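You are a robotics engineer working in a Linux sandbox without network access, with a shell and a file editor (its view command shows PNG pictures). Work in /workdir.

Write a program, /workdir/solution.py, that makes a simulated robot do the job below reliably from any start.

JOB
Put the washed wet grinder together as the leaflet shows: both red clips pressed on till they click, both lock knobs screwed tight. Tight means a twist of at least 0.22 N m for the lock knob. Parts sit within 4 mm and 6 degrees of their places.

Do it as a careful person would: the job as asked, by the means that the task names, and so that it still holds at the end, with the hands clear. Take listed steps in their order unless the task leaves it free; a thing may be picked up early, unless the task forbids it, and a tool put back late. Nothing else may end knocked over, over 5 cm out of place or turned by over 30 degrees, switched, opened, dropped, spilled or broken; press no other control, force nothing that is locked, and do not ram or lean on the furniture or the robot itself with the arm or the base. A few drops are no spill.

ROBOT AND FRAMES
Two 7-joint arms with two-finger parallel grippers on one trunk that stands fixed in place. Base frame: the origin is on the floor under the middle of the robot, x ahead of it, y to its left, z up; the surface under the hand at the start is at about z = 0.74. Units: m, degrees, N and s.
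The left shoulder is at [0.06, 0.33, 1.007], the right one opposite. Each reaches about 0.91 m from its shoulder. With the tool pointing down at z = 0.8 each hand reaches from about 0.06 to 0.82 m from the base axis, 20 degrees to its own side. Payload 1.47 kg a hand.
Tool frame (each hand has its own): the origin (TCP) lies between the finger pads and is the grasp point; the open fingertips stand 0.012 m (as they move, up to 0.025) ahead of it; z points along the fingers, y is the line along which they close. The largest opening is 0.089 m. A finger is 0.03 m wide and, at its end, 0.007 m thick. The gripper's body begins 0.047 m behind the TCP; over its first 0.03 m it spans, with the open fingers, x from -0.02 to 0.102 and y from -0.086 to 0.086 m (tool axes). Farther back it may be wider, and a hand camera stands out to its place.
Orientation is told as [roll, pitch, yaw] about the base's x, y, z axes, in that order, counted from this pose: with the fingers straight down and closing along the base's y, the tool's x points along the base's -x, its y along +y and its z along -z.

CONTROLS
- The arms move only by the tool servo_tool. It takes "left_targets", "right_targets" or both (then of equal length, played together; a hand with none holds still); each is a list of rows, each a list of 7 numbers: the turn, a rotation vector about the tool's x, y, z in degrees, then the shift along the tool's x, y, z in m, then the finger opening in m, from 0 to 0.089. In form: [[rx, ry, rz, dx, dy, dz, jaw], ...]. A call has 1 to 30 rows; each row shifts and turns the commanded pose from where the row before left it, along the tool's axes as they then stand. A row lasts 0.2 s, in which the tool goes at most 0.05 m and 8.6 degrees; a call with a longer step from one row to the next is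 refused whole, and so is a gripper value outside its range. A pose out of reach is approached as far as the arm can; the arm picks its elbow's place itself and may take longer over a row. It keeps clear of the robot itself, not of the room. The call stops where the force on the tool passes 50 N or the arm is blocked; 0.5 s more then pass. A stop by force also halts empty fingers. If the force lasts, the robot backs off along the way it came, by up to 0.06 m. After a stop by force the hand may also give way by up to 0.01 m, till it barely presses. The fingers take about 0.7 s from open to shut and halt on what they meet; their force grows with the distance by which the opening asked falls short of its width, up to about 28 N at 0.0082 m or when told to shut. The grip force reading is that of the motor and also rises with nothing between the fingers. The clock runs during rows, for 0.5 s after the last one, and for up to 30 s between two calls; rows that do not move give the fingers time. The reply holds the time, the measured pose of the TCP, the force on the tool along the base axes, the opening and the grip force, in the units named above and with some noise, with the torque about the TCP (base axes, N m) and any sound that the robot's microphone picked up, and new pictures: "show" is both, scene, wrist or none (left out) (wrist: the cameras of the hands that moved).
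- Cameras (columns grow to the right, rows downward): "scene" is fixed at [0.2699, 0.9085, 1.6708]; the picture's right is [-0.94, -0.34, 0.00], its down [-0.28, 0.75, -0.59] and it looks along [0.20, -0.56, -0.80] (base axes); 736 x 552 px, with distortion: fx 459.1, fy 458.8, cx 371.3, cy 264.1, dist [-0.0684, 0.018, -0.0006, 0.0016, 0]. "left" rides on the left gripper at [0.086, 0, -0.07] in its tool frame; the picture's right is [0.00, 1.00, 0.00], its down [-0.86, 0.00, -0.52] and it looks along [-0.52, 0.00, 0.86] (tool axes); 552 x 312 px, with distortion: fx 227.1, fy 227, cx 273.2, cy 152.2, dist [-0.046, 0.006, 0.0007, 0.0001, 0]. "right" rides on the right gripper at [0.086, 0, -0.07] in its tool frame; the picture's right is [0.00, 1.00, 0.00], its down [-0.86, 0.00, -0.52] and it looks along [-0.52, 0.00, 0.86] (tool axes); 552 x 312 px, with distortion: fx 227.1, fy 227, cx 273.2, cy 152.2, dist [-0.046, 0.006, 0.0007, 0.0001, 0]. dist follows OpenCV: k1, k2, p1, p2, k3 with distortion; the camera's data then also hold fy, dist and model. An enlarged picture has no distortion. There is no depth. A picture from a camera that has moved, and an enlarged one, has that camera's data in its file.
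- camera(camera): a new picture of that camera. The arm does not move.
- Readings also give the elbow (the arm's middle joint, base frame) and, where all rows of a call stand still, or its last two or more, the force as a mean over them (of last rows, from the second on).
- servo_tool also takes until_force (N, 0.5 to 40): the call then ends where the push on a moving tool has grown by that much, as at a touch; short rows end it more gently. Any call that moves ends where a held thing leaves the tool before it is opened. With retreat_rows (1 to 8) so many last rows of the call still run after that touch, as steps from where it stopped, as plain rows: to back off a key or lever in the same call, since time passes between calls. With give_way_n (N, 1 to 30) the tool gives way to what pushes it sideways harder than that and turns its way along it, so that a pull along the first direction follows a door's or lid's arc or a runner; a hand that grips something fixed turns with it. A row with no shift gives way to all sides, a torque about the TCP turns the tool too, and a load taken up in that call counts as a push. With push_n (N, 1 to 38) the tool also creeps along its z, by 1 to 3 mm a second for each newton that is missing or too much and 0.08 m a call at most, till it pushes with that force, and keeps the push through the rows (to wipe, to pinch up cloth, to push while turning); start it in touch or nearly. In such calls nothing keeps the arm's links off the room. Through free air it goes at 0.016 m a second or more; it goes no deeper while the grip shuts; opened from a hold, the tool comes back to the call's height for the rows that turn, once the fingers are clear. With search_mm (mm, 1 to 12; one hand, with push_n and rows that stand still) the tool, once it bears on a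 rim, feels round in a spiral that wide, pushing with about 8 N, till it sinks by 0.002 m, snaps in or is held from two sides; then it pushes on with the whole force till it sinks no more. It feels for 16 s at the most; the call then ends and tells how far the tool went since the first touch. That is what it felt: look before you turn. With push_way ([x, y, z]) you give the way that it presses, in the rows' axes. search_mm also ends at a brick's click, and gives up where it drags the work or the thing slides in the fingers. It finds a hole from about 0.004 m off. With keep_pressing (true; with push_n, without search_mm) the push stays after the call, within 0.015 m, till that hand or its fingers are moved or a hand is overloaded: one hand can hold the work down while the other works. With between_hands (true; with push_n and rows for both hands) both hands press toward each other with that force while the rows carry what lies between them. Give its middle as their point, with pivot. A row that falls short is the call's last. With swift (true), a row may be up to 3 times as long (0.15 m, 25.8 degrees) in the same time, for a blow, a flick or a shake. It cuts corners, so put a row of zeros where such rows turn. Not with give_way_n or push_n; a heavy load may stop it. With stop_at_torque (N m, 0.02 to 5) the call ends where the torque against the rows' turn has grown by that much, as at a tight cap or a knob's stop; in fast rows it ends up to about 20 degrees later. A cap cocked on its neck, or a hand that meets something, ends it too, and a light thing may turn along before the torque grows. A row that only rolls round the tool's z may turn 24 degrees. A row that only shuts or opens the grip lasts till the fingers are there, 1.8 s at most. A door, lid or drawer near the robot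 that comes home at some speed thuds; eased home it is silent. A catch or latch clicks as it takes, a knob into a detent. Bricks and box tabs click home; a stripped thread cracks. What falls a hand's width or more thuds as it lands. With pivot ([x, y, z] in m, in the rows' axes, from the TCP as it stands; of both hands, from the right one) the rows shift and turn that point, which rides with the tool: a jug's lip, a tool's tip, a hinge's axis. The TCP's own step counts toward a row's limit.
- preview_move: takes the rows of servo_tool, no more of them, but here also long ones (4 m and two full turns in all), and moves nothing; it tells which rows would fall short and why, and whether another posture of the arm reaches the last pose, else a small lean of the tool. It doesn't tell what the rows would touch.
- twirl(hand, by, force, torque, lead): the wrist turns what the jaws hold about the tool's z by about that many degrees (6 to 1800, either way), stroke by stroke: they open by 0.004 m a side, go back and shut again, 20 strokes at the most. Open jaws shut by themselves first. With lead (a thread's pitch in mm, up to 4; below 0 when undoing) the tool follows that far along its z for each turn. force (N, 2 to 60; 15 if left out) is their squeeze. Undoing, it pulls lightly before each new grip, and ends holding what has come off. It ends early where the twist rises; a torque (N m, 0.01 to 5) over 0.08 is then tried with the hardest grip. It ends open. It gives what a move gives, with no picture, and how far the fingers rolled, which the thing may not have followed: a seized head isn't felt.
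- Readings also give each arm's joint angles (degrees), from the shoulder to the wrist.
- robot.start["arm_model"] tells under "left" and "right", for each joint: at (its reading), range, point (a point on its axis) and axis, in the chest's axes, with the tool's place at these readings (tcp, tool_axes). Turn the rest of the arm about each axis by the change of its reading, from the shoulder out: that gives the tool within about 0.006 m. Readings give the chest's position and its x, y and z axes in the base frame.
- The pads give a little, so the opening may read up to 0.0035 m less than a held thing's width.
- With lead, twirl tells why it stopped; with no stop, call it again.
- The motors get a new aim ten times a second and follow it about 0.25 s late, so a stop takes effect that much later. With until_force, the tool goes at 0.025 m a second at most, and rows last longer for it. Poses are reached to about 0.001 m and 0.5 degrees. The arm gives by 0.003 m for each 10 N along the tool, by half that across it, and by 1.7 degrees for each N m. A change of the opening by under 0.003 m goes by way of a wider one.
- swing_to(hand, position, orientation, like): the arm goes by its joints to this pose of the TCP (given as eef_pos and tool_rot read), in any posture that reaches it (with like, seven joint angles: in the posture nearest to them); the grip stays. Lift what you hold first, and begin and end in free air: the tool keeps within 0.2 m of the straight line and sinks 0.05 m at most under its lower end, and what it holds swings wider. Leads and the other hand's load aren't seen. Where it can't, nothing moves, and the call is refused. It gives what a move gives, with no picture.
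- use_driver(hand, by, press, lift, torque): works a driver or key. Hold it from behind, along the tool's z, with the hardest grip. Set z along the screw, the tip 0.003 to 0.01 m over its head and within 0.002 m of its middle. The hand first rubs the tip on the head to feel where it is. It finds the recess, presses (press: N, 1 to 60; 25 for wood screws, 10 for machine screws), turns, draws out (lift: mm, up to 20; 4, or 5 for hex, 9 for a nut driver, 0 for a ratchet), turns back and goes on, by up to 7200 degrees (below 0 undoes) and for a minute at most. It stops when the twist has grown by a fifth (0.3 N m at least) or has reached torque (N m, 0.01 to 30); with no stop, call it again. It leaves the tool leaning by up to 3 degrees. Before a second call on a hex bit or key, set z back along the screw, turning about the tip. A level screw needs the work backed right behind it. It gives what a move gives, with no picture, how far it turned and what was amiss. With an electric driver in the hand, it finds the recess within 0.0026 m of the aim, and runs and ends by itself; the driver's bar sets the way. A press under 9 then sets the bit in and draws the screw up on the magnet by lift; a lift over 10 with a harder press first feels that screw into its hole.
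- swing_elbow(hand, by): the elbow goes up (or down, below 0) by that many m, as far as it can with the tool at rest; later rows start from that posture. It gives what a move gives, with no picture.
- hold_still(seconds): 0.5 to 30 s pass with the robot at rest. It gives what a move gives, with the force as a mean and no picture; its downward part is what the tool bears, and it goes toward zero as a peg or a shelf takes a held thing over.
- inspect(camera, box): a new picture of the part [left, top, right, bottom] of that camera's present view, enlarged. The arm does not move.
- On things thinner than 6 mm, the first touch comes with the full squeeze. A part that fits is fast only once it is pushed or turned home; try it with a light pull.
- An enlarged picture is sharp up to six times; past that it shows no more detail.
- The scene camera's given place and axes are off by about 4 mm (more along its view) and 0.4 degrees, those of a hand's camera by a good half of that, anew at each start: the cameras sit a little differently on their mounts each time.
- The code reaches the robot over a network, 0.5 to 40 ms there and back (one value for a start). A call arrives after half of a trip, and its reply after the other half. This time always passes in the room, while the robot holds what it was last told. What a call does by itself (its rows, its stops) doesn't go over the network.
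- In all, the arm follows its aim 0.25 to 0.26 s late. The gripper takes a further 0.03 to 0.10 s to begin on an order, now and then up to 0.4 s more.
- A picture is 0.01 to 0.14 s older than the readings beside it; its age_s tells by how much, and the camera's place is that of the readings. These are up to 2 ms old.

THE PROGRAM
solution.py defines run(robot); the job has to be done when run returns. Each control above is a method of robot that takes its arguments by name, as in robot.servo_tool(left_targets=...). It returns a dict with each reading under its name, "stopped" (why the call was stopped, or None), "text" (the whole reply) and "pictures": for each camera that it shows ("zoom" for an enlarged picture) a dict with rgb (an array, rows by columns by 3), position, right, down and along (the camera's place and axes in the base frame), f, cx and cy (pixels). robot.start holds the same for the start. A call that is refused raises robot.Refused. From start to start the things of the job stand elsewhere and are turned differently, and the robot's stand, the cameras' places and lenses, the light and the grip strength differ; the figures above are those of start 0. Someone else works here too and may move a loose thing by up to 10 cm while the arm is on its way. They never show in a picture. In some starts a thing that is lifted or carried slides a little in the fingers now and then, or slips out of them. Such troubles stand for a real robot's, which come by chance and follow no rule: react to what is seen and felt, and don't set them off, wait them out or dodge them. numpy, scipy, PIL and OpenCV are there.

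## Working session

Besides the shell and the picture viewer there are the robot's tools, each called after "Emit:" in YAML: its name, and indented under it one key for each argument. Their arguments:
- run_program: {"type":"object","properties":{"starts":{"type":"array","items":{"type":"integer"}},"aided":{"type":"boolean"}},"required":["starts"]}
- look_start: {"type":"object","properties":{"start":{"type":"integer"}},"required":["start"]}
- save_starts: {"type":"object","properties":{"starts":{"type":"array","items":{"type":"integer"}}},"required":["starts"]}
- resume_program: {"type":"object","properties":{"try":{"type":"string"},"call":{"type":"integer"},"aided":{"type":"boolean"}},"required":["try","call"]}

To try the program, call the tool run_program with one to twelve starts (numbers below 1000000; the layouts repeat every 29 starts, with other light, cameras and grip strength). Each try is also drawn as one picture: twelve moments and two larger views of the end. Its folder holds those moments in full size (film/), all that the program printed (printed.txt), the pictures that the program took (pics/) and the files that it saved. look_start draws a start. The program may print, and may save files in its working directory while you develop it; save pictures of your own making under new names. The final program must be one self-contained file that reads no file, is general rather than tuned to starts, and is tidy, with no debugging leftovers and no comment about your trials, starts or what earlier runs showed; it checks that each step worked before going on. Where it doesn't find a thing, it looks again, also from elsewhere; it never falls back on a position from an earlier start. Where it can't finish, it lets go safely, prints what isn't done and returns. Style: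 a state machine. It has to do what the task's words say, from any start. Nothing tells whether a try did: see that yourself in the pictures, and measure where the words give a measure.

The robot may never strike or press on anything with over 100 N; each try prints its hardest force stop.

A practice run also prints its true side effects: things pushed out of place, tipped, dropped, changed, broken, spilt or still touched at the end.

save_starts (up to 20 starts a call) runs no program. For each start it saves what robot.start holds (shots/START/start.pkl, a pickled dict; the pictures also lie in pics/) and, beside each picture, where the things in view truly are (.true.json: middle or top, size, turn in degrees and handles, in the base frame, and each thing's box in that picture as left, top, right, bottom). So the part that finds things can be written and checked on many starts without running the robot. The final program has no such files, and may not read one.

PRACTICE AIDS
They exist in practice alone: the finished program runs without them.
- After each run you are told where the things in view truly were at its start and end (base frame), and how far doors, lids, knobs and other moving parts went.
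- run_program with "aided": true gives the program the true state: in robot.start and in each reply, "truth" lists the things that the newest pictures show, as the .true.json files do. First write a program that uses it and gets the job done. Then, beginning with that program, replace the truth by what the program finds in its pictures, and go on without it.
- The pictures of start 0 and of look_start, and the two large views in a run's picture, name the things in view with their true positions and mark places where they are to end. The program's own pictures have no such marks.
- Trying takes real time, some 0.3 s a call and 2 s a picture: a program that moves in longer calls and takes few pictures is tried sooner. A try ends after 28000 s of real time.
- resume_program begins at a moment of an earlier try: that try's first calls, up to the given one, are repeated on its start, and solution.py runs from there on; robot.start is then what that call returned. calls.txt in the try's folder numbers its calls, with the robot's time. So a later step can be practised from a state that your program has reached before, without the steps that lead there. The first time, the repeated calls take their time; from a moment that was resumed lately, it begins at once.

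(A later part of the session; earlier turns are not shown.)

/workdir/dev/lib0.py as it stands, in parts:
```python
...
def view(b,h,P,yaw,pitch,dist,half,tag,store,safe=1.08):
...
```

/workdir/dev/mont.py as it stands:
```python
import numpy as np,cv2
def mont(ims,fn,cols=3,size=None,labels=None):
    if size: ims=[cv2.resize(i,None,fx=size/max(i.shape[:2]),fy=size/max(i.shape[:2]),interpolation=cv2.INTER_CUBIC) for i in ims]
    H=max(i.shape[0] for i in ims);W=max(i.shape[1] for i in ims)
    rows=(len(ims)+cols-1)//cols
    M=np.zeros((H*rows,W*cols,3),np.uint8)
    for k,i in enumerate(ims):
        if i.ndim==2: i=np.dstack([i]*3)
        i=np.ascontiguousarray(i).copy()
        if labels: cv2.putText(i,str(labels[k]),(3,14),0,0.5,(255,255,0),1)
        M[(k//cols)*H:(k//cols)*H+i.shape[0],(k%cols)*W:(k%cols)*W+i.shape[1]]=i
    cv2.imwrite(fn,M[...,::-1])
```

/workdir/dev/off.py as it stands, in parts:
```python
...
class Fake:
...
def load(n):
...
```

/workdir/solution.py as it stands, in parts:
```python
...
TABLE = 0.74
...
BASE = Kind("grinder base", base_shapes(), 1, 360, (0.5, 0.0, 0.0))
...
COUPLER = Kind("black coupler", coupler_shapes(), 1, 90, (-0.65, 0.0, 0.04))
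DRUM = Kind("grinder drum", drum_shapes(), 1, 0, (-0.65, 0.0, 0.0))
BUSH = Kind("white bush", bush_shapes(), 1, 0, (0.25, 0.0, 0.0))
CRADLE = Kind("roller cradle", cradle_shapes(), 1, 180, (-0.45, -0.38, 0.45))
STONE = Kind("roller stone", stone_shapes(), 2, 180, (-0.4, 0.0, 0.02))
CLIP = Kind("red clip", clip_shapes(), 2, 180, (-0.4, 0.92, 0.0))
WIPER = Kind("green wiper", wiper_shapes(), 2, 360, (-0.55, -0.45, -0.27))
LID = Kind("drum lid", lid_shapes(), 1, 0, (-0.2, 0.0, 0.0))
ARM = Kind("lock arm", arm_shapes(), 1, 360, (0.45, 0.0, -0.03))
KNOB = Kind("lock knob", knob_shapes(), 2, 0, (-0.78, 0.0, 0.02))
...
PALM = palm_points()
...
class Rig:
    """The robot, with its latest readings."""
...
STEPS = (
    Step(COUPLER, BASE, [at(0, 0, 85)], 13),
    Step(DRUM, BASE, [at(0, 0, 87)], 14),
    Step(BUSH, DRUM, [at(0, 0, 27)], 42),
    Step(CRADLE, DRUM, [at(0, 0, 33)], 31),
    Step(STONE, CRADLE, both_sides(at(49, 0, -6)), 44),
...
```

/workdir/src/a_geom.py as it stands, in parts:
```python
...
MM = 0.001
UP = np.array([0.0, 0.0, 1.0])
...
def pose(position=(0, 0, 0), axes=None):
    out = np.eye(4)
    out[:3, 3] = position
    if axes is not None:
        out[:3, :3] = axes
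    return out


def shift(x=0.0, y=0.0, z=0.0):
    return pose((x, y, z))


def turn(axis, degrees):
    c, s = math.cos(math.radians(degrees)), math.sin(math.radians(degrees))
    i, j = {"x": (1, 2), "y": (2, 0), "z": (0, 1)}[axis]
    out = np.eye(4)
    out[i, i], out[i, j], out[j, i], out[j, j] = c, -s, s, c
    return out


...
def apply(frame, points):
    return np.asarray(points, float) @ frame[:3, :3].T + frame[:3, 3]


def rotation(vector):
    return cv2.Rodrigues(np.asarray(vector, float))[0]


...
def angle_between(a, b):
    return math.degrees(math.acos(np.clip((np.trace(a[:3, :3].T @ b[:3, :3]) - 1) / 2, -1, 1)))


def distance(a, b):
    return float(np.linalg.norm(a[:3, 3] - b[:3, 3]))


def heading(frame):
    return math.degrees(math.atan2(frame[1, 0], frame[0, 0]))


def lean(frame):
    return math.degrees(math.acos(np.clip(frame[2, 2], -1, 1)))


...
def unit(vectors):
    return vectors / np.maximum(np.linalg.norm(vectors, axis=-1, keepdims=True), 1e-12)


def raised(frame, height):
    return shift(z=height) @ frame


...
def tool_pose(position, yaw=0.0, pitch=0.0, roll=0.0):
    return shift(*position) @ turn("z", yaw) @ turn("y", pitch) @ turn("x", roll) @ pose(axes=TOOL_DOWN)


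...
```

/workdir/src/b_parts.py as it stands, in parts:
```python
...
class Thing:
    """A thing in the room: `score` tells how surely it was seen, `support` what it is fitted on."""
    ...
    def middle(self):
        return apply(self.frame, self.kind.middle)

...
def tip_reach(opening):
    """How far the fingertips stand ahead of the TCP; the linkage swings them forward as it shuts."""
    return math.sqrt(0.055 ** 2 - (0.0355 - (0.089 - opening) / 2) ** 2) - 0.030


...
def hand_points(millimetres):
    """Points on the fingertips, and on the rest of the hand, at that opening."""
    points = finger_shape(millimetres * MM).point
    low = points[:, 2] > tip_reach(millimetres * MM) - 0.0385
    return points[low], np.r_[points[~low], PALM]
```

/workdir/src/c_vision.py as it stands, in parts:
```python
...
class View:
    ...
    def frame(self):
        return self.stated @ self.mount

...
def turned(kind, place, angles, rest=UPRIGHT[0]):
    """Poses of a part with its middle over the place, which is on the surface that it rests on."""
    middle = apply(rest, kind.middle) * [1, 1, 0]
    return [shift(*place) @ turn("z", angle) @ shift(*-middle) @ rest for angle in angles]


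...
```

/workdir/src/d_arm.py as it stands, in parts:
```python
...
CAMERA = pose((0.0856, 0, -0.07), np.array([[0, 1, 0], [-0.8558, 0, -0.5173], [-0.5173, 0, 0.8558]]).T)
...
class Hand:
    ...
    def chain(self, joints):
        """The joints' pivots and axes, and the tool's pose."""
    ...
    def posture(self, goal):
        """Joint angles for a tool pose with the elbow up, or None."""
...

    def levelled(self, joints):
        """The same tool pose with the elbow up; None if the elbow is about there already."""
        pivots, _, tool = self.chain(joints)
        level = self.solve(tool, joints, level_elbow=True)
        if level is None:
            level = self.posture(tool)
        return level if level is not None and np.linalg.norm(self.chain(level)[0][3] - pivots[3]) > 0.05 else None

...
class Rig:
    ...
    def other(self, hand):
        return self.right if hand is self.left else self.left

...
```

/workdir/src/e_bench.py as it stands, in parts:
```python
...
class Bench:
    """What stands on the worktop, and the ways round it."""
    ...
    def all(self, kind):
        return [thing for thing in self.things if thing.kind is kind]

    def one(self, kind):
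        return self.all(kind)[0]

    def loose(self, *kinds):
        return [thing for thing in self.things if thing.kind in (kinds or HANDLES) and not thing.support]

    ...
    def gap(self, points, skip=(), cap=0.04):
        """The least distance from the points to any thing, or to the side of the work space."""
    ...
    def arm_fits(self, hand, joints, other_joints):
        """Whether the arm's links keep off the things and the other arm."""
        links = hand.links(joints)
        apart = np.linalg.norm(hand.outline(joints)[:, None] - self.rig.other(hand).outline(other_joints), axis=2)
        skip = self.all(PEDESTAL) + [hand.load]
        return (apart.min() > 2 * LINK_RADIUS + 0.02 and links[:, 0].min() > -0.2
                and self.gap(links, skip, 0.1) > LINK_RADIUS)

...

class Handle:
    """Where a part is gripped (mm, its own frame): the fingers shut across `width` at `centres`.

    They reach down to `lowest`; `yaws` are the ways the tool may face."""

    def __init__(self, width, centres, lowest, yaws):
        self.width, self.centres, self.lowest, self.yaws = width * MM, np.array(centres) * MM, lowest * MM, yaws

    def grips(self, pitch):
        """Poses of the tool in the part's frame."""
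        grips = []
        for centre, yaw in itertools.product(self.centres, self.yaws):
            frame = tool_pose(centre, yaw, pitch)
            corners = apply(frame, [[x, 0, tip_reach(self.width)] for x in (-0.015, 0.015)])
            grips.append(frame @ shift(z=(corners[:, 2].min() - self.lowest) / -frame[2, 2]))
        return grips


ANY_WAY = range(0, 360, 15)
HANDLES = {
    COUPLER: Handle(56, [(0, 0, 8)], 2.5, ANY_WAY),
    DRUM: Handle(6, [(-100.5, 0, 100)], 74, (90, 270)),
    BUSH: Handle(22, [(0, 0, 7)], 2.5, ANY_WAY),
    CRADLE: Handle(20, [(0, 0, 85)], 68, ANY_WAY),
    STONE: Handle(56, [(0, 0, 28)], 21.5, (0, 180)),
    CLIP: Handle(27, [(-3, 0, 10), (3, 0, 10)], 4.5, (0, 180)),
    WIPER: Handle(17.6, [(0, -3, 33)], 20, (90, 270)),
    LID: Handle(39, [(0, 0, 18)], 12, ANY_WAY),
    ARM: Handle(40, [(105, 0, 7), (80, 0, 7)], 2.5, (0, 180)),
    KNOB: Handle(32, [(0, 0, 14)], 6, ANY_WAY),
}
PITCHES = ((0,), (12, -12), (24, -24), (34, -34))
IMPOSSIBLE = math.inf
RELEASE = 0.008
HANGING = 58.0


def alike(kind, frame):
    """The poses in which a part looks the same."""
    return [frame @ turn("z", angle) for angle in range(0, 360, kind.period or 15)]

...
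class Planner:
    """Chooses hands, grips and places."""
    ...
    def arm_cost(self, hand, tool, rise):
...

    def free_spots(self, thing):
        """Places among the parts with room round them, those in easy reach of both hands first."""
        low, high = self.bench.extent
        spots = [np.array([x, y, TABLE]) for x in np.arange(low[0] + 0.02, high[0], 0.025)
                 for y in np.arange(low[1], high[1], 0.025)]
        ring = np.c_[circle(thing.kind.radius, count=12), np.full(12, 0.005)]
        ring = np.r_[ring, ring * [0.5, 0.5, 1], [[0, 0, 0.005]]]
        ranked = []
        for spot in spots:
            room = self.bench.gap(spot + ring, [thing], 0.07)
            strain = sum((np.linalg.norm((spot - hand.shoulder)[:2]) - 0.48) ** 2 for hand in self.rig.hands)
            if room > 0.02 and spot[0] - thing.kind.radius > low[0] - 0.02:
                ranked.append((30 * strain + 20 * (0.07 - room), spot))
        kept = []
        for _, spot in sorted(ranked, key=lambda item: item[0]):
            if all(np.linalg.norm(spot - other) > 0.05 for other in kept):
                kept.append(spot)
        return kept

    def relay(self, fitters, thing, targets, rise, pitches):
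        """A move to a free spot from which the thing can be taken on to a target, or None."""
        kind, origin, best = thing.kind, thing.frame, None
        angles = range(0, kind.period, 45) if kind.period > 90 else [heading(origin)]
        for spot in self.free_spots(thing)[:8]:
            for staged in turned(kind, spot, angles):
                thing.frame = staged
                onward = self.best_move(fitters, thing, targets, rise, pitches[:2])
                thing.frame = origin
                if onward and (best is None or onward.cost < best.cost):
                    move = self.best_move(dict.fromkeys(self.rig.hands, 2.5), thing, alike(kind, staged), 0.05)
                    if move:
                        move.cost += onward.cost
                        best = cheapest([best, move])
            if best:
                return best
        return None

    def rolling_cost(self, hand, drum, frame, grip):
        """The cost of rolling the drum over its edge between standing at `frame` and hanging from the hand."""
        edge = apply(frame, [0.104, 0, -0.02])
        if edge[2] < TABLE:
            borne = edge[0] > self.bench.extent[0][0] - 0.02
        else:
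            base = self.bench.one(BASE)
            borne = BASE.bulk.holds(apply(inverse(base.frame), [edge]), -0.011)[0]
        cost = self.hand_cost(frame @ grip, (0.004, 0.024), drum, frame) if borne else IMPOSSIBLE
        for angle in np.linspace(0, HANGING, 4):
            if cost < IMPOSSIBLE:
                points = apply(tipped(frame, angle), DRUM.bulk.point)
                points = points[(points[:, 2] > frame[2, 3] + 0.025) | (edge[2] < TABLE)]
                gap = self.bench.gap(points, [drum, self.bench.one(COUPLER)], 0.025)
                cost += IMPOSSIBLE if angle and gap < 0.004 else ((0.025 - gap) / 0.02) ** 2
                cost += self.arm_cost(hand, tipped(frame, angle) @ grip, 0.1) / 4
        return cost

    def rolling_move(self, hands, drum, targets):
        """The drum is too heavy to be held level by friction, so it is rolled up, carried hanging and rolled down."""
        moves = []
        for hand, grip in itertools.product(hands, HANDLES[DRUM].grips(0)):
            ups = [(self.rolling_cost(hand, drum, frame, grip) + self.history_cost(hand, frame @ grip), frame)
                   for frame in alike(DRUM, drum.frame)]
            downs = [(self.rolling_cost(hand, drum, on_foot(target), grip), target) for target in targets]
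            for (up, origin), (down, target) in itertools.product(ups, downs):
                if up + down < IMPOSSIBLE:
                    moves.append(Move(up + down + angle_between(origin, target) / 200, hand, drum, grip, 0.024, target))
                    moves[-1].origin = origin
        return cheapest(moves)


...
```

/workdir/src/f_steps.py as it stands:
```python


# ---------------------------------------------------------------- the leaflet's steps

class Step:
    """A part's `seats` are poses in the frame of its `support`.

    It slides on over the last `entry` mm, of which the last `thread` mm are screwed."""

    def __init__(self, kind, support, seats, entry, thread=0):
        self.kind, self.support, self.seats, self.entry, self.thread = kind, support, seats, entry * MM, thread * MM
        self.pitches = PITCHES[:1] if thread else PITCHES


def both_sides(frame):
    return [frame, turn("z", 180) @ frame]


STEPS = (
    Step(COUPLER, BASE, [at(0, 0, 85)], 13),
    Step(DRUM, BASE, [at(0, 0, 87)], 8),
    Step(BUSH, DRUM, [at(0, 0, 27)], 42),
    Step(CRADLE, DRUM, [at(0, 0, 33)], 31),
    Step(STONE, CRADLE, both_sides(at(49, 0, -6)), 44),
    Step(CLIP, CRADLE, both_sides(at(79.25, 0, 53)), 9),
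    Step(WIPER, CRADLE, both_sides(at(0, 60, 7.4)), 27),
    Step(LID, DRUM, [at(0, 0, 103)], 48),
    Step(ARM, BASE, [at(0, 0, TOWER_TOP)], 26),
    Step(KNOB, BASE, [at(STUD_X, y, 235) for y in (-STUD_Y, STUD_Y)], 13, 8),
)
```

```bash
cd /workdir; cat dev/off.py dev/plan_test.py; cat /tmp/t6.py; cat /tmp/x_drum.py; cat dev/lg.sh; ls runs; ls shots
```

```text
import sys,glob,pickle,time; sys.path.insert(0,'/workdir/dev')
for f in sorted(glob.glob('/workdir/src/[a-y]_*.py')): exec(compile(open(f).read(),f,'exec'))
from mont import mont
np.set_printoptions(suppress=True,linewidth=200)
class Fake:
    def __init__(s,n): s.start=pickle.load(open(f'/workdir/shots/{n}/start.pkl','rb'))
KINDS={k.name:k for k in (BASE,LEAFLET,COUPLER,DRUM,BUSH,CRADLE,STONE,CLIP,WIPER,LID,ARM,KNOB)}
def truth_frame(t):
    off={'grinder base':(0.047,0),'green wiper':(0.005,0.012),'lock arm':(0.0875,0),'leaflet':(0,0.0965)}.get(t['name'],(0,0))
    return shift(*t['centre'][:2],TABLE)@turn('z',t['yaw'])@shift(-off[0],-off[1])
def load(n):
    d=glob.glob(f'/workdir/runs/01[123]_start{n}/z.pkl')[0]
    S,T,log=pickle.load(open(d,'rb'))
    mounts={'left':np.eye(4),'right':np.eye(4)};V=[]
    for tag,side,pic,tool,w in S:
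        v=View(pic,mounts[side]);v.tool=tool;v.screens=[(finger_shape(w,1.2),tool)];v.tag=tag;v.side=side;V.append(v)
    things=[Thing(KINDS[t['name']],truth_frame(t)) for t in T]
    if n==9: things=[t for t in things if not(t.kind is CRADLE and t.frame[0,3]>0.28)]
    return V,things,log
def draw(v,items,scale=1,screens=(),gamma=0.8):
    im=cv2.resize(v.rgb,None,fx=scale,fy=scale,interpolation=cv2.INTER_CUBIC)
    im=np.clip((im/255.)**gamma*255,0,255).astype(np.uint8)
    for shape,frame in items:
        m=Match(v,shape,frame,screens)
        for p in m.pixels: cv2.circle(im,tuple(np.round(((p+0.5)*scale-0.5)*16).astype(int).tolist()),10,(0,255,0),-1,cv2.LINE_AA,4)
    return im
def load_cal(n):
    V,things,log=load(n);M=pickle.load(open('/workdir/dev/mounts.pkl','rb'))[n]
    for v in V:
        if v.side=='left': v.mount[:]=M[0]
        elif n not in (9,10,12): v.mount[:]=M[1]
    return [v for v in V if v.tag=='survey'],things
def run_data(run):
    ST,V=pickle.load(open(glob.glob(f'/workdir/runs/{run}*/z.pkl')[0],'rb'));out={}
    for d in V:
        pic=dict(d['pic']);pic['rgb']=cv2.imdecode(pic['rgb'],1);v=View(pic,d['mount']);v.tool=v.stated@inverse(CAMERA);v.screens=[(finger_shape(d['width'],1.2),v.tool)];v.truth=d['truth'];v.side=d['side'];v.grip=d['width'];out[d['n']]=v
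    return ST,out
def things_of(S):
    out=[]
    for name,d in S['things']:
        t=Thing({**KINDS,'arm pedestal':PEDESTAL}[name],None);t.__dict__.update(d);out.append(t)
    return out
def save(ims,name='a',cols=2):
    h=max(i.shape[0] for i in ims);w=max(i.shape[1] for i in ims)
    ims=[cv2.copyMakeBorder(i,0,h-i.shape[0],0,w-i.shape[1],0) for i in ims]
    while len(ims)%cols: ims.append(np.zeros_like(ims[0]))
    cv2.imwrite(f'/workdir/pics/{name}.png',np.vstack([np.hstack(ims[i:i+cols]) for i in range(0,len(ims),cols)])[...,::-1])
exec(open('/workdir/dev/off.py').read())
for n in map(int,sys.argv[1].split(',')):
    V,things,log=load(n);rig=Rig(Fake(n));bench=Bench(rig);bench.things+=things;pl=Planner(bench)
    P=np.array([t.middle[:2] for t in things]);bench.extent=P.min(0),P.max(0)
    out=[];T0=time.time();H={rig.left:0,rig.right:1.5}
    for step in STEPS:
        seats=list(step.seats)
        while seats:
            t0=time.time()
            sup=bench.one(step.support).frame
            if step.kind is CRADLE: sup=pose(sup[:3,3],bench.one(BASE).frame[:3,:3])
            targets=[f for s in seats for f in alike(step.kind,sup@s)]
            L=bench.loose(step.kind);txt='';rise=step.entry+0.06
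            if step.kind is DRUM: mv=pl.rolling_move(H,L[0],targets)
            else:
                mv=cheapest(pl.best_move(H,th,targets,rise,step.pitches) for th in L)
                if mv is None or mv.cost>8:
                    r=cheapest(pl.relay(H,th,targets,rise,step.pitches) for th in L)
                    if r and (mv is None or r.cost<mv.cost):
                        th=r.thing;th.frame=r.target;txt=f'RELAY({r.hand.side[0]},{r.cost:.1f},p{180-lean(r.grip):.0f},{th.middle[:2].round(2)})';mv=pl.best_move(H,th,targets,rise,step.pitches)
            th=mv.thing if mv else L[0]
            if mv is None: out.append(f'{step.kind.name.split()[1]} FAIL');th.frame=targets[0]
            else:
                th.frame=mv.target;out.append(f'{step.kind.name.split()[1]} {txt}{mv.hand.side[0]} {mv.cost:.1f}'+(f' p{180-lean(mv.grip):.0f}' if lean(mv.grip)<179 else ''))
            th.support=bench.one(step.support);seats.pop(int(np.argmin([distance(sup@s,th.frame) for s in seats])))
    print(n,round(time.time()-T0),'s:',' | '.join(out),flush=True)
exec(open('/workdir/dev/off.py').read())
def setup(n,upto):
    V,things,log=load(n);rig=Rig(Fake(n));bench=Bench(rig);bench.things+=things;pl=Planner(bench)
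    P=np.array([t.middle[:2] for t in things]);bench.extent=P.min(0),P.max(0)
    for step in STEPS:
        if step.kind is upto: return rig,bench,pl,step
        for t,s in zip(bench.all(step.kind),step.seats):
            t.support=bench.one(step.support);t.frame=t.support.frame@s
ims=[]
for n,kind in ((0,CLIP),(3,CLIP),(5,CLIP),(9,CLIP),(14,CLIP),(5,STONE),(8,STONE),(12,STONE),(14,KNOB)):
    rig,bench,pl,step=setup(n,kind)
    im=np.full((330,330,3),255,np.uint8)
    for t in bench.loose(kind):
        res=[]
        for h in rig.hands:
            for p in (0,12,-12,24,-24,34,-34,45,-45):
                for g in HANDLES[kind].grips(p)[::1 if kind is not KNOB else 3]:
                    w=HANDLES[kind].width;a=pl.arm_cost(h,t.frame@g,0.12);c=pl.hand_cost(t.frame@g,(w,w+0.009),t,t.frame)
                    res.append((a+c,h.side[0],p,a,c))
        ok=[r for r in sorted(res) if r[0]<99]
        print(n,kind.name,t.middle[:2].round(3),round(heading(t.frame)),[(r[1],r[2],round(r[0],1)) for r in ok[:3]],'hand ok',sum(r[4]<99 for r in res)//2,'arm ok',sum(r[3]<99 for r in res))
        if not ok or 'c0' not in globals(): c0=t.middle
    for t in bench.things:
        for cs in t.kind.bulk.corners:
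            P=apply(t.frame,cs)-c0;q=np.c_[165-P[:,1]*700,165-P[:,0]*700].astype(np.int32);cv2.polylines(im,[cv2.convexHull(q)],True,(255,0,0) if t.kind is kind else (0,0,0))
    cv2.putText(im,f'{n}',(5,15),0,0.5,(0,0,255));ims.append(im);del c0
save(ims,cols=3)
HANG=58
def tipped(frame, angle):
    knee = math.degrees(math.atan2(15, 102-53))
    for (x, z), share in (((53, 0), min(angle, knee)), ((102, 15), max(0, angle - knee))):
        frame = frame @ at(x, 0, z) @ turn("y", share) @ at(-x, 0, -z)
    return frame
HANDLES[DRUM]=Handle(4.4,[(-100.5,0,100)],74,(90,270))
def arc_cost(self,hand,thing,frame,grip,on):
    cost=self.hand_cost(frame@grip,(0.004,0.024),thing,frame)
    if on is not None and not on.kind.bulk.holds(apply(inverse(on.frame),[apply(frame,[0.104,0,-0.02])]),-0.011)[0]: return IMPOSSIBLE
    for a in (0,20,40,HANG):
        if cost==IMPOSSIBLE: break
        F=tipped(frame,a)
        cost+=self.arm_cost(hand,F@grip,0.1 if a in(0,HANG) else 0)/4
        P=apply(F,DRUM.bulk.point);P=P[P[:,2]>frame[2,3]+0.02] if on is not None else P
        g=self.bench.gap(P,[thing]+[t for t in self.bench.things if t.fitted],0.025)
        if a: cost+=IMPOSSIBLE if g<0.004 else ((0.025-g)/0.012)**2/3
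    return cost
def tipping(self,hand,thing,seat,support):
    best=None
    for grip in HANDLES[DRUM].grips(0):
        A=[(arc_cost(self,hand,thing,f,grip,None),f) for f in alike(DRUM,thing.frame)]
        B=[(arc_cost(self,hand,thing,f,grip,support),f) for f in alike(DRUM,raised(seat,-0.003))]
        log('A',[(round(heading(f)),round(c,1)) for c,f in A if c<99]);log('B',[(round(heading(f)),round(c,1)) for c,f in B if c<99])
        for (a,f),(b,g) in itertools.product(A,B):
            c=a+b+angle_between(f,g)/200
            if best is None or c<best[0]: best=(c,f,g,grip)
    return best
def choose(self):
    hand=self.rig.left;thing=self.bench.one(DRUM);base=self.bench.one(BASE)
    def tr(scene=False):
        hand.wait(3)
        hand.picture()
        if scene: self.rig.call('camera',camera='scene')
        log('TRUTH',[(t['centre'],t['tilt']) for t in TRUTH if t['name']=='grinder drum'],'model',f3(apply(hand.tool@thing.in_hand,[0,0,0.055])),round(lean(hand.tool@thing.in_hand),1))
    c,f,g,grip=tipping(self.planner,hand,thing,base.frame@at(0,0,87),base);log(c,fp(f),fp(g))
    self.bench.make_way(hand);thing.frame=f;hand.set_jaw(0.024)
    self.bench.travel(hand,raised(f@grip,0.11));self.eyes.relocate(hand,thing)
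    hand.go([raised(thing.frame@grip,0.05)],0.02);self.eyes.relocate(hand,thing)
    hand.go([thing.frame@grip],0.004,until_force=7);hand.set_jaw(0);self.eyes.measure_grip(hand,thing);hand.load=thing
    f=thing.frame;back=inverse(thing.in_hand)
    for a0,a1 in ((0,17),(17,HANG)):
        hand.go([tipped(f,a)@back for a in np.linspace(a0,a1,6)[1:]],0.008,2.5);tr(a1 in (30,HANG))
    hand.go([raised(hand.command,0.03)],0.006);tr(True)
    log('travel',self.bench.travel(hand,raised(tipped(g,HANG)@back,0.03)));tr(True)
    log(hand.follow([raised(tipped(g,HANG)@back,-0.004)],0.002,until_force=4));tr()
    for a0,a1 in ((HANG,40),(40,25),(25,17),(17,10),(10,3.2)):
        hand.go([tipped(g,a)@back for a in np.linspace(a0,a1,6)[1:]],0.006,2);tr(a1 in (25,10))
    hand.go([raised(g,0.003)@back],0.003,1);tr()
    hand.set_jaw(0.016);tr(True);hand.load=None;hand.go([raised(hand.tool,0.08)],0.012);tr(True)
    return None
Job.choose=choose
#!/bin/bash
# lg.sh run [from] [to] : compact log
sed -e 's/\(left\|right\) joints allow a turn about the tool.s z of: \[[^]]*\]//' -e 's/the force on the tool changed by as much as was asked.*/FORCE/' -e "${T:-s/ T\[[^]]*\]//}" -e "${Q:-s/ Q\[[^]]*\]//}" /workdir/runs/$1*/log.txt | sed -n "${2:-1},${3:-\$}p" | cut -c1-${W:-220}
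002_start0
003_start0
004_start0
005_start0
006_start0
007_start0
008_start0
009_start0
010_start1
011_start1
012_start0
012_start2
012_start3
012_start4
012_start5
012_start6
012_start7
013_start10
013_start11
013_start12
013_start13
013_start14
013_start8
013_start9
014_start2
014_start7
015_start2
016_start10
016_start2
016_start4
016_start7
017_start4
018_start4
019_start4
020_start2
0
1
10
11
12
13
14
2
3
4
5
6
7
8
9
```

View /workdir/start0/pics/000_scene.png

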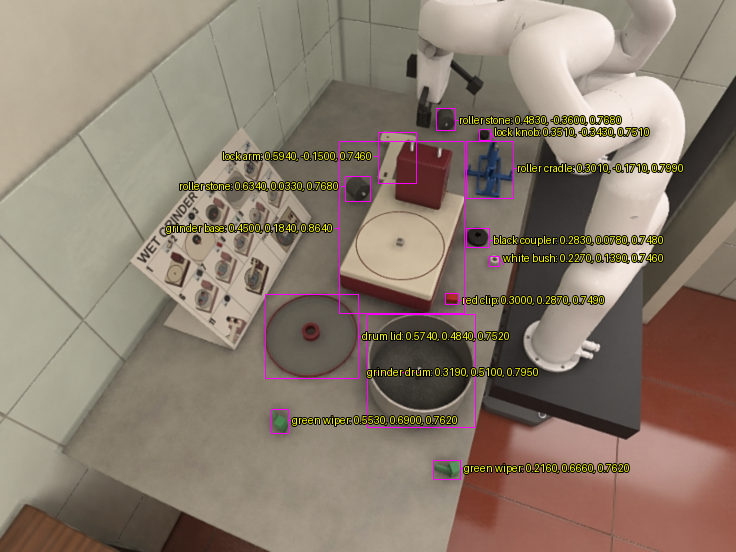

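```bash
cd /workdir; export OMP_NUM_THREADS=1 OPENBLAS_NUM_THREADS=1; cat > /tmp/t7.py <<'EOF'
exec(open('/workdir/dev/off.py').read())
def setup(n,upto):
    V,things,log=load(n);rig=Rig(Fake(n));bench=Bench(rig);bench.things+=things;pl=Planner(bench)
    P=np.array([t.middle[:2] for t in things]);bench.extent=P.min(0),P.max(0)
    for step in STEPS:
        if step.kind is upto: return rig,bench,pl,step
        for t,s in zip(bench.all(step.kind),step.seats):
            t.support=bench.one(step.support);t.frame=t.support.frame@s
for n in range(15):
    rig,bench,pl,step=setup(n,KNOB);b=bench.one(BASE).frame
    out=[]
    for s in step.seats:
        for h in rig.hands:
            r=[]
            for rise in (0.0,0.035,0.073,0.12):
                g=HANDLES[KNOB].grips(0)
                c=[pl.arm_cost(h,b@s@x,rise) for x in g]
                r.append(round(min(c),1))
            j=[h.posture(b@s@x) for x in g];j=[x for x in j if x is not None]
            out.append((h.side[0],r,round(np.linalg.norm(h.chain(j[0])[0][5]-h.shoulder),3) if j else None))
    print(n,b[:2,3].round(3),out)
h=rig.left
print(h.pivots.round(3),h.axes.round(2),np.degrees(h.limits))
EOF
python3 /tmp/t7.py
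```

```text
0 [0.45  0.231] [('l', [0.0, 0.0, 0.0, 0.0], np.float64(0.446)), ('r', [0.0, 0.0, 0.0, 0.0], np.float64(0.514)), ('l', [0.0, 0.0, 0.0, 0.0], np.float64(0.492)), ('r', [0.0, 0.0, 0.0, 0.0], np.float64(0.556))]
1 [0.45  0.231] [('l', [0.0, 0.0, 0.0, 0.0], np.float64(0.446)), ('r', [0.0, 0.0, 0.0, 0.0], np.float64(0.514)), ('l', [0.0, 0.0, 0.0, 0.0], np.float64(0.491)), ('r', [0.0, 0.0, 0.0, 0.0], np.float64(0.556))]
2 [0.5   0.181] [('l', [0.0, 0.0, 0.0, 0.0], np.float64(0.506)), ('r', [0.0, 0.0, 0.0, 0.0], np.float64(0.516)), ('l', [0.0, 0.0, 0.0, 0.0], np.float64(0.553)), ('r', [0.0, 0.0, 0.0, np.float64(0.1)], np.float64(0.562))]
3 [0.55  0.231] [('l', [0.0, 0.0, 0.0, 0.0], np.float64(0.517)), ('r', [0.0, 0.0, 0.0, np.float64(1.0)], np.float64(0.578)), ('l', [0.0, 0.0, 0.0, np.float64(0.2)], np.float64(0.568)), ('r', [np.float64(0.1), np.float64(1.4), inf, inf], np.float64(0.625))]
4 [0.5   0.181] [('l', [0.0, 0.0, 0.0, 0.0], np.float64(0.506)), ('r', [0.0, 0.0, 0.0, 0.0], np.float64(0.516)), ('l', [0.0, 0.0, 0.0, 0.0], np.float64(0.553)), ('r', [0.0, 0.0, 0.0, np.float64(0.0)], np.float64(0.562))]
5 [0.5   0.181] [('l', [0.0, 0.0, 0.0, 0.0], np.float64(0.506)), ('r', [0.0, 0.0, 0.0, 0.0], np.float64(0.516)), ('l', [0.0, 0.0, 0.0, 0.0], np.float64(0.553)), ('r', [0.0, 0.0, 0.0, np.float64(0.0)], np.float64(0.562))]
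6 [0.55  0.231] [('l', [0.0, 0.0, 0.0, 0.0], np.float64(0.517)), ('r', [0.0, 0.0, 0.0, np.float64(1.0)], np.float64(0.579)), ('l', [0.0, 0.0, 0.0, np.float64(0.2)], np.float64(0.568)), ('r', [np.float64(0.1), np.float64(1.4), inf, inf], np.float64(0.625))]
7 [0.45  0.281] [('l', [0.0, 0.0, 0.0, 0.0], np.float64(0.422)), ('r', [0.0, 0.0, 0.0, 0.0], np.float64(0.548)), ('l', [0.0, 0.0, 0.0, 0.0], np.float64(0.469)), ('r', [0.0, 0.0, np.float64(0.0), inf], np.float64(0.587))]
8 [0.6   0.281] [('l', [0.0, 0.0, 0.0, 0.0], np.float64(0.536)), ('r', [np.float64(1.9), inf, inf, inf], np.float64(0.643)), ('l', [0.0, 0.0, np.float64(0.1), inf], np.float64(0.591)), ('r', [inf, inf, inf, inf], None)]
9 [0.45  0.231] [('l', [0.0, 0.0, 0.0, 0.0], np.float64(0.446)), ('r', [0.0, 0.0, 0.0, 0.0], np.float64(0.514)), ('l', [0.0, 0.0, 0.0, 0.0], np.float64(0.492)), ('r', [0.0, 0.0, 0.0, 0.0], np.float64(0.556))]
10 [0.45  0.231] [('l', [0.0, 0.0, 0.0, 0.0], np.float64(0.446)), ('r', [0.0, 0.0, 0.0, 0.0], np.float64(0.514)), ('l', [0.0, 0.0, 0.0, 0.0], np.float64(0.492)), ('r', [0.0, 0.0, 0.0, 0.0], np.float64(0.556))]
11 [0.5   0.231] [('l', [0.0, 0.0, 0.0, 0.0], np.float64(0.48)), ('r', [0.0, 0.0, 0.0, 0.0], np.float64(0.545)), ('l', [0.0, 0.0, 0.0, 0.0], np.float64(0.529)), ('r', [0.0, 0.0, np.float64(0.0), inf], np.float64(0.589))]
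12 [0.5   0.181] [('l', [0.0, 0.0, 0.0, 0.0], np.float64(0.506)), ('r', [0.0, 0.0, 0.0, 0.0], np.float64(0.516)), ('l', [0.0, 0.0, 0.0, 0.0], np.float64(0.553)), ('r', [0.0, 0.0, 0.0, np.float64(0.0)], np.float64(0.562))]
13 [0.6   0.281] [('l', [0.0, 0.0, 0.0, 0.0], np.float64(0.536)), ('r', [np.float64(1.9), inf, inf, inf], np.float64(0.643)), ('l', [0.0, 0.0, np.float64(0.1), inf], np.float64(0.591)), ('r', [inf, inf, inf, inf], None)]
14 [0.6   0.181] [('l', [0.0, 0.0, 0.0, np.float64(1.0)], np.float64(0.578)), ('r', [0.0, 0.0, np.float64(0.0), inf], np.float64(0.587)), ('l', [np.float64(0.2), np.float64(2.4), inf, inf], np.float64(0.629)), ('r', [np.float64(1.1), inf, inf, inf], np.float64(0.639))]
[[0.06  0.33  1.007]
 [0.06  0.33  1.007]
 [0.012 0.37  1.293]
 [0.053 0.338 1.304]
 [0.325 0.121 1.345]
 [0.325 0.121 1.345]
 [0.385 0.073 1.248]] [[ 0.    0.   -1.  ]
 [ 0.64  0.77  0.  ]
 [ 0.16 -0.14 -0.98]
 [ 0.62  0.78 -0.  ]
 [-0.78  0.62  0.11]
 [ 0.62  0.78  0.  ]
 [ 0.   -0.    1.  ]] [[-175.  175.]
 [-116.  118.]
 [-175.  175.]
 [  -3.  181.]
 [-175.  175.]
 [ -95.  178.]
 [-175.  175.]]
```

```bash
cd /workdir; export OMP_NUM_THREADS=1 OPENBLAS_NUM_THREADS=1; python3 - <<'EOF'
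import re
p='/workdir/src/e_bench.py';s=open(p).read()
a=s.index('class Handle:');b=s.index('    def free_spots')
new='''class Handle:
    """Where a part is gripped (mm, its own frame): the fingers shut across `width` at `centres`.

    They reach down to `lowest`; `yaws` are the ways the tool may face, `rolls` its turns round a stone's axle."""

    def __init__(self, width, centres, lowest, yaws, rolls=(0,)):
        self.width, self.centres, self.lowest = width * MM, np.array(centres) * MM, lowest * MM
        self.yaws, self.rolls = yaws, rolls

    def grips(self, pitch):
        """Poses of the tool in the part's frame."""
        grips = []
        for centre, yaw, roll in itertools.product(self.centres, self.yaws, self.rolls):
            frame = tool_pose((0, 0, 0), yaw, pitch)
            corners = apply(frame, [[x, 0, tip_reach(self.width)] for x in (-0.015, 0.015)]) + centre
            depth = (corners[:, 2].min() - self.lowest) / -frame[2, 2]
            grips.append(shift(*centre) @ turn("x", roll) @ frame @ shift(z=depth))
        return grips


ANY_WAY = range(0, 360, 15)
HANDLES = {  # the first one serves for fitting the part, the others only for moving it
    COUPLER: [Handle(56, [(0, 0, 8)], 2.5, ANY_WAY)],
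    DRUM: [Handle(6, [(-100.5, 0, 100)], 74, (90, 270))],
    BUSH: [Handle(22, [(0, 0, 7)], 2.5, ANY_WAY)],
    CRADLE: [Handle(20, [(0, 0, 85)], 68, ANY_WAY)],
    STONE: [Handle(56, [(0, 0, 28)], 21.5, (0, 180)), Handle(56, [(0, 0, 28)], 21.5, (0, 180), (-24, -12, 12, 24)),
            Handle(46, [(0, 0, 28)], 34, (90, 270))],
    CLIP: [Handle(27, [(-3, 0, 10), (3, 0, 10)], 4.5, (0, 180)), Handle(17, [(0, 0, 10)], 3, (90, 270))],
    WIPER: [Handle(17.6, [(0, -3, 33)], 20, (90, 270))],
    LID: [Handle(39, [(0, 0, 18)], 12, ANY_WAY)],
    ARM: [Handle(40, [(105, 0, 7), (80, 0, 7)], 2.5, (0, 180))],
    KNOB: [Handle(32, [(0, 0, 14)], 6, ANY_WAY)],
}
PITCHES = ((0,), (12, -12), (24, -24), (34, -34), (44, -44))
IMPOSSIBLE = math.inf
RELEASE = 0.008
HOVER = 0.022
HANGING = 58.0


def alike(kind, frame):
    """The poses in which a part looks the same."""
    return [frame @ turn("z", angle) for angle in range(0, 360, kind.period or 15)]


class Move:
    """One part taken by one hand from where it lies to a target pose."""

    def __init__(self, cost, hand, thing, handle, grip, opening, target):
        self.cost, self.hand, self.thing, self.handle, self.grip = cost, hand, thing, handle, grip
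        self.opening, self.origin, self.target = opening, thing.frame, target

    @property
    def depth(self):
        """How far the fingers reach down beside the part."""
        return self.thing.kind.high[2] - self.handle.lowest


def cheapest(moves):
    return min(filter(None, moves), key=lambda move: move.cost, default=None)


class Planner:
    """Chooses hands, grips and places."""

    def __init__(self, bench):
        self.bench, self.rig = bench, bench.rig
        self.parked = {hand: hand.posture(hand.park) for hand in self.rig.hands}
        self.failed = []

    def arm_cost(self, hand, tool, rise):
        """The cost of the arm's posture with the tool at this pose, and straight above it."""
        cost = 0.0
        for frame in (tool, raised(tool, rise)):
            joints = hand.posture(frame)
            if joints is None or not self.bench.arm_fits(hand, joints, self.parked[self.rig.other(hand)]):
                return IMPOSSIBLE
            degrees = np.abs(np.degrees(joints))
            cost = max(cost, (max(0, degrees[6] - 120) / 30) ** 2 + (max(0, degrees[3] - 158) / 12) ** 2
                       + (max(0, 62 - degrees[3]) / 14) ** 2 + (max(0, degrees[4] - 50) / 30) ** 2)
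        return cost

    def hand_cost(self, tool, openings, thing, frame):
        """The cost of how near the hand comes to things, with `thing` standing at `frame`, and of a poor view."""
        tips, rest = (apply(tool, np.concatenate(points))
                      for points in zip(*(hand_points(round(opening / MM)) for opening in openings)))
        tips, rest = (np.r_[points, points + 0.018 * UP] for points in (tips, rest))
        tip_gap = self.bench.gap(tips, [thing], 0.012)
        rest_gap = min(self.bench.gap(rest, [thing], 0.02), Thing(thing.kind, frame).gap(apply(tool, PALM), 0.02),
                       rest[:, 2].min() - TABLE)
        if tip_gap < 1.2 * MM or rest_gap < 3.5 * MM or tips[:, 2].min() < TABLE + 1.5 * MM:
            return IMPOSSIBLE
        slant = 180 - lean(tool @ CAMERA)
        return (max(0, 0.01 - tip_gap) / 0.005) ** 2 + (max(0, 0.016 - rest_gap) / 0.007) ** 2 + max(0, slant - 35) / 15

    def history_cost(self, hand, tool):
        """Grips like those that have failed cost more."""
        return sum(3 for other, tried in self.failed if other is hand and angle_between(tool, tried) < 40)

    def pick_cost(self, hand, thing, handle, grip):
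        """The cost of taking the thing with this grip, and the best opening."""
        tool, width = thing.frame @ grip, handle.width
        cost = self.arm_cost(hand, tool, 0.07) + self.history_cost(hand, tool)
        if cost == IMPOSSIBLE:
            return cost, None
        return min((cost + extra + self.hand_cost(tool, (width, width + spare), thing, thing.frame), width + spare)
                   for spare, extra in ((0.018, 0.0), (0.009, 0.6)))

    def put_cost(self, hand, thing, handle, grip, target, rise):
        tool, openings = target @ grip, (handle.width, handle.width + RELEASE)
        cost = self.arm_cost(hand, tool, rise)
        return cost if cost == IMPOSSIBLE else cost + self.hand_cost(tool, openings, thing, target)

    def best_move(self, hands, thing, targets, rise, handles, pitches):
        """The best way to take the thing to any of the target poses, or None; `hands` maps each to its cost."""
        best, least = None, IMPOSSIBLE
        for tier, group in enumerate(pitches):
            for handle, hand, pitch in itertools.product(handles, hands, group):
                start = 0.8 * tier + hands[hand] + 0.5 * handles.index(handle)
                if start >= least:
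                    continue
                picks = [(*self.pick_cost(hand, thing, handle, grip), grip) for grip in handle.grips(pitch)]
                puts = {}
                for cost, opening, grip in sorted(picks, key=lambda pick: pick[0]):
                    for target in targets:
                        if start + cost < least:
                            key = tuple(np.round(target @ grip, 3).flat)
                            if key not in puts:
                                puts[key] = self.put_cost(hand, thing, handle, grip, target, rise)
                            total = start + cost + puts[key] + angle_between(thing.frame, target) / 600
                            if total < least:
                                best, least = Move(total, hand, thing, handle, grip, opening, target), total
        return best

    def fitting(self, fitters, thing, step, targets, tiers=4):
        """The best move that takes the thing straight to a seat, or None."""
        if thing.kind is DRUM:
            return self.rolling_move(fitters, thing, targets)
        return self.best_move(fitters, thing, targets, step.entry + 0.014, HANDLES[thing.kind][:1],
                              PITCHES[:1 if step.thread else tiers])

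'''
s=s[:a]+new+s[b:]
a=s.index('    def relay(');b=s.index('    def rolling_cost')
s=s[:a]+'''    def relay(self, fitters, thing, step, targets):
        """A move to a free spot from which the thing can be taken on to a seat, or None."""
        kind, origin, best = thing.kind, thing.frame, None
        angles = range(0, kind.period, 45) if kind.period > 90 else [heading(origin)]
        movers = dict.fromkeys(self.rig.hands, 2.5)
        for spot in self.free_spots(thing)[:8]:
            for staged in turned(kind, spot, angles):
                thing.frame = staged
                onward = self.fitting(fitters, thing, step, targets, 2)
                thing.frame = origin
                if onward and (best is None or onward.cost < best.cost):
                    poses = alike(kind, staged)
                    move = (self.rolling_move(movers, thing, poses) if kind is DRUM
                            else self.best_move(movers, thing, poses, 0.04, HANDLES[kind], PITCHES))
                    if move:
                        move.cost += onward.cost
                        best = cheapest([best, move])
            if best:
                return best
        return None

'''+s[b:]
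s=s.replace('''        moves = []
        for hand, grip in itertools.product(hands, HANDLES[DRUM].grips(0)):''','''        moves, handle = [], HANDLES[DRUM][0]
        for hand, grip in itertools.product(hands, handle.grips(0)):''')
s=s.replace('''                    moves.append(Move(up + down + angle_between(origin, target) / 200, hand, drum, grip, 0.024, target))
''','''                    cost = hands[hand] + up + down + angle_between(origin, target) / 200
                    moves.append(Move(cost, hand, drum, handle, grip, 0.024, target))
''')
open(p,'w').write(s)
p='/workdir/src/f_steps.py';s=open(p).read()
s=s.replace("        self.pitches = PITCHES[:1] if thread else PITCHES\n","")
open(p,'w').write(s)
p='/workdir/src/d_arm.py';s=open(p).read()
s=s.replace('''    def levelled(self, joints):''','''    def above(self, frame, height):
        """The pose lifted by that much; where the arm is too short for it, the tool leans outward."""
        x, y, _ = frame[:3, 3] - self.shoulder
        for angle in np.radians(range(0, 25, 4)):
            lifted = pose(frame[:3, 3] + height * UP, rotation(angle * unit(np.array([y, -x, 0]))) @ frame[:3, :3])
            joints = self.posture(lifted)
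            if joints is not None and np.linalg.norm(self.chain(joints)[0][5] - self.shoulder) < 0.635:
                return lifted
        return raised(frame, height)

    def levelled(self, joints):''')
open(p,'w').write(s)
EOF
cat > dev/plan_test.py <<'EOF'
exec(open('/workdir/dev/off.py').read())
for n in map(int,sys.argv[1].split(',')):
    V,things,log=load(n);rig=Rig(Fake(n));bench=Bench(rig);bench.things+=things;pl=Planner(bench)
    P=np.array([t.middle[:2] for t in things]);bench.extent=P.min(0),P.max(0)
    out=[];T0=time.time();H={rig.left:0,rig.right:1.5}
    for step in STEPS:
        seats=list(step.seats)
        while seats:
            t0=time.time()
            sup=bench.one(step.support).frame
            if step.kind is CRADLE: sup=pose(sup[:3,3],bench.one(BASE).frame[:3,:3])
            targets=[f for s in seats for f in alike(step.kind,sup@s)]
            L=bench.loose(step.kind);txt=''
            mv=cheapest(pl.fitting(H,th,step,targets) for th in L)
            if mv is None or mv.cost>8:
                r=cheapest(pl.relay(H,th,step,targets) for th in L)
                if r and (mv is None or r.cost<mv.cost):
                    th=r.thing;th.frame=r.target;txt=f'RELAY({r.hand.side[0]},{r.cost:.1f},h{HANDLES[th.kind].index(r.handle)},p{180-lean(r.grip):.0f},{th.middle[:2].round(2)})';mv=pl.fitting(H,th,step,targets)
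            th=mv.thing if mv else L[0]
            if mv is None: out.append(f'{step.kind.name.split()[1]} FAIL');th.frame=targets[0]
            else:
                th.frame=mv.target;out.append(f'{step.kind.name.split()[1]} {txt}{mv.hand.side[0]} {mv.cost:.1f}'+(f' p{180-lean(mv.grip):.0f}' if lean(mv.grip)<179 else ''))
            th.support=bench.one(step.support);seats.pop(int(np.argmin([distance(sup@s,th.frame) for s in seats])))
    print(n,round(time.time()-T0),'s:',' | '.join(out),flush=True)
EOF
mkdir -p /tmp/hold; (python3 dev/plan_test.py 0,1,2,3,4,5,6,7 > /tmp/p1.txt 2>&1 & python3 dev/plan_test.py 8,9,10,11,12,13,14 > /tmp/p2.txt 2>&1; wait); cat /tmp/p1.txt /tmp/p2.txt
```

```text
0 30 s: coupler l 1.8 | drum l 0.7 | bush l 5.0 | cradle l 0.8 p12 | stone r 4.0 | stone RELAY(r,5.1,h0,p0,[ 0.31 -0.11])l 2.5 | clip l 3.9 p12 | clip RELAY(r,8.1,h1,p12,[ 0.39 -0.06])l 3.0 p12 | wiper l 1.5 | wiper l 2.8 | lid l 0.3 | arm r 1.5 | knob l 0.6 | knob r 2.5
1 36 s: coupler r 3.3 | drum l 0.5 | bush r 5.9 p12 | cradle l 0.0 | stone l 2.6 | stone RELAY(r,5.1,h0,p0,[ 0.41 -0.1 ])l 2.5 | clip r 7.8 p24 | clip RELAY(l,8.5,h1,p24,[ 0.41 -0.07])r 3.7 | wiper l 1.6 | wiper l 1.6 | lid l 0.3 | arm r 1.6 | knob r 2.3 | knob RELAY(l,5.5,h0,p12,[ 0.41 -0.07])r 2.1
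2 30 s: coupler l 3.5 | drum l 0.7 | bush l 3.6 | cradle l 0.8 p12 | stone r 4.0 | stone RELAY(l,6.9,h0,p12,[ 0.4  -0.13])l 2.5 | clip l 2.0 | clip l 5.2 p24 | wiper l 1.6 | wiper l 3.5 | lid l 0.3 | arm r 1.8 | knob r 2.1 | knob r 2.1
3 30 s: coupler l 1.9 | drum l 0.6 | bush l 3.6 | cradle l 0.0 | stone RELAY(r,5.0,h0,p0,[ 0.43 -0.08])l 2.5 | stone RELAY(r,5.4,h0,p0,[ 0.43 -0.08])l 2.7 | clip l 2.0 | clip RELAY(r,5.2,h1,p0,[ 0.36 -0.06])l 2.0 | wiper l 1.6 | wiper l 1.7 | lid l 0.3 | arm r 3.2 p24 | knob r 2.1 | knob r 3.6
4 32 s: coupler l 3.4 | drum l 0.5 | bush l 8.1 p24 | cradle l 1.6 p24 | stone l 3.5 | stone r 4.3 | clip l 2.0 | clip l 3.0 | wiper l 1.6 | wiper l 1.7 | lid l 0.3 | arm r 1.8 | knob l 1.7 | knob r 2.1
5 32 s: coupler r 3.2 | drum l 0.6 | bush l 5.1 | cradle l 0.8 p12 | stone r 4.3 | stone RELAY(r,7.0,h2,p12,[ 0.42 -0.15])l 2.5 | clip l 4.5 p24 | clip RELAY(r,6.5,h1,p0,[ 0.42 -0.12])l 2.9 p12 | wiper l 1.5 | wiper l 2.5 | lid l 0.3 | arm r 1.6 | knob r 2.2 | knob r 2.2
6 32 s: coupler l 2.3 | drum l 0.6 | bush l 5.6 p12 | cradle l 0.0 | stone RELAY(r,5.0,h0,p0,[ 0.43 -0.14])l 2.5 | stone RELAY(r,5.2,h0,p0,[ 0.43 -0.14])l 2.7 | clip l 2.1 | clip l 2.5 | wiper l 1.6 | wiper l 2.7 | lid l 1.7 p12 | arm r 2.4 p12 | knob r 2.2 | knob r 4.4
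7 29 s: coupler r 4.8 p24 | drum l 0.4 | bush l 8.1 p24 | cradle l 0.0 | stone r 5.8 | stone RELAY(r,5.4,h0,p0,[ 0.32 -0.04])l 2.6 | clip r 3.8 | clip l 6.5 p24 | wiper l 1.6 | wiper l 3.5 | lid l 0.3 | arm l 0.0 | knob l 0.7 | knob r 2.2
8 44 s: coupler l 1.8 | drum l 0.5 | bush l 4.6 | cradle l 0.0 | stone RELAY(r,5.1,h0,p0,[ 0.41 -0.05])l 2.6 | stone RELAY(r,9.4,h1,p49,[ 0.41 -0.05])l 2.7 | clip l 2.7 | clip RELAY(r,5.4,h1,p0,[ 0.41 -0.03])l 2.0 | wiper l 1.6 | wiper l 4.3 p12 | lid l 1.1 p12 | arm r 4.0 p34 | knob RELAY(r,3.1,h0,p0,[ 0.41 -0.03])l 0.6 | knob RELAY(r,3.1,h0,p0,[ 0.41 -0.03])l 0.6
9 36 s: coupler l 3.9 | drum l 0.5 | bush r 5.9 p12 | cradle l 0.0 | stone r 4.2 | stone RELAY(l,6.0,h2,p0,[ 0.32 -0.1 ])l 2.5 | clip l 2.7 | clip RELAY(r,7.3,h1,p24,[ 0.34 -0.07])l 2.0 | wiper l 1.6 | wiper l 1.7 | lid l 0.3 | arm l 0.1 | knob r 2.1 | knob RELAY(l,6.3,h0,p24,[ 0.42 -0.07])r 2.1
10 23 s: coupler r 3.3 | drum l 0.5 | bush r 5.9 p12 | cradle l 0.0 | stone l 2.5 | stone r 4.0 | clip l 4.6 p12 | clip l 7.5 p34 | wiper l 1.5 | wiper l 1.7 | lid l 0.3 | arm r 1.6 | knob r 2.1 | knob RELAY(l,6.2,h0,p24,[ 0.41 -0.08])r 2.1
11 24 s: coupler l 2.7 | drum l 0.5 | bush l 3.8 | cradle l 0.8 p12 | stone r 4.7 | stone RELAY(l,6.9,h0,p12,[ 0.46 -0.13])l 2.5 | clip l 2.0 | clip l 7.3 p24 | wiper l 1.7 | wiper l 1.7 | lid l 1.1 p12 | arm r 1.8 | knob l 0.6 | knob r 2.1
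12 28 s: coupler l 2.4 | drum l 0.5 | bush l 5.0 | cradle l 0.0 | stone r 4.6 | stone RELAY(r,8.4,h1,p27,[ 0.4  -0.15])l 2.5 | clip l 2.8 | clip r 5.2 p24 | wiper l 1.6 | wiper l 1.7 | lid l 0.4 | arm r 1.9 | knob r 2.1 | knob RELAY(r,5.0,h0,p12,[ 0.3 -0. ])l 0.7
13 31 s: coupler l 2.5 p12 | drum l 1.0 | bush l 3.7 | cradle l 0.0 | stone RELAY(r,5.1,h0,p0,[ 0.44 -0.05])l 2.5 | stone RELAY(r,5.1,h0,p0,[ 0.44 -0.05])l 2.6 | clip l 2.5 | clip l 3.0 p12 | wiper l 1.6 | wiper l 1.9 | lid l 2.6 p34 | arm l 2.0 p24 | knob RELAY(r,3.1,h0,p0,[ 0.44 -0.02])l 0.6 | knob RELAY(r,3.1,h0,p0,[ 0.44 -0.02])l 0.6
14 45 s: coupler l 2.5 p12 | drum l 0.8 | bush l 3.7 | cradle l 0.0 | stone RELAY(r,5.0,h0,p0,[ 0.4  -0.13])l 2.5 | stone RELAY(r,6.9,h1,p27,[ 0.4  -0.13])l 2.7 | clip l 2.1 | clip RELAY(r,7.0,h1,p12,[ 0.4 -0. ])l 2.0 | wiper l 1.6 | wiper l 5.6 p12 | lid l 1.1 p12 | arm r 2.5 p12 | knob r 2.1 | knob RELAY(r,5.5,h0,p0,[ 0.4 -0. ])l 3.0
```

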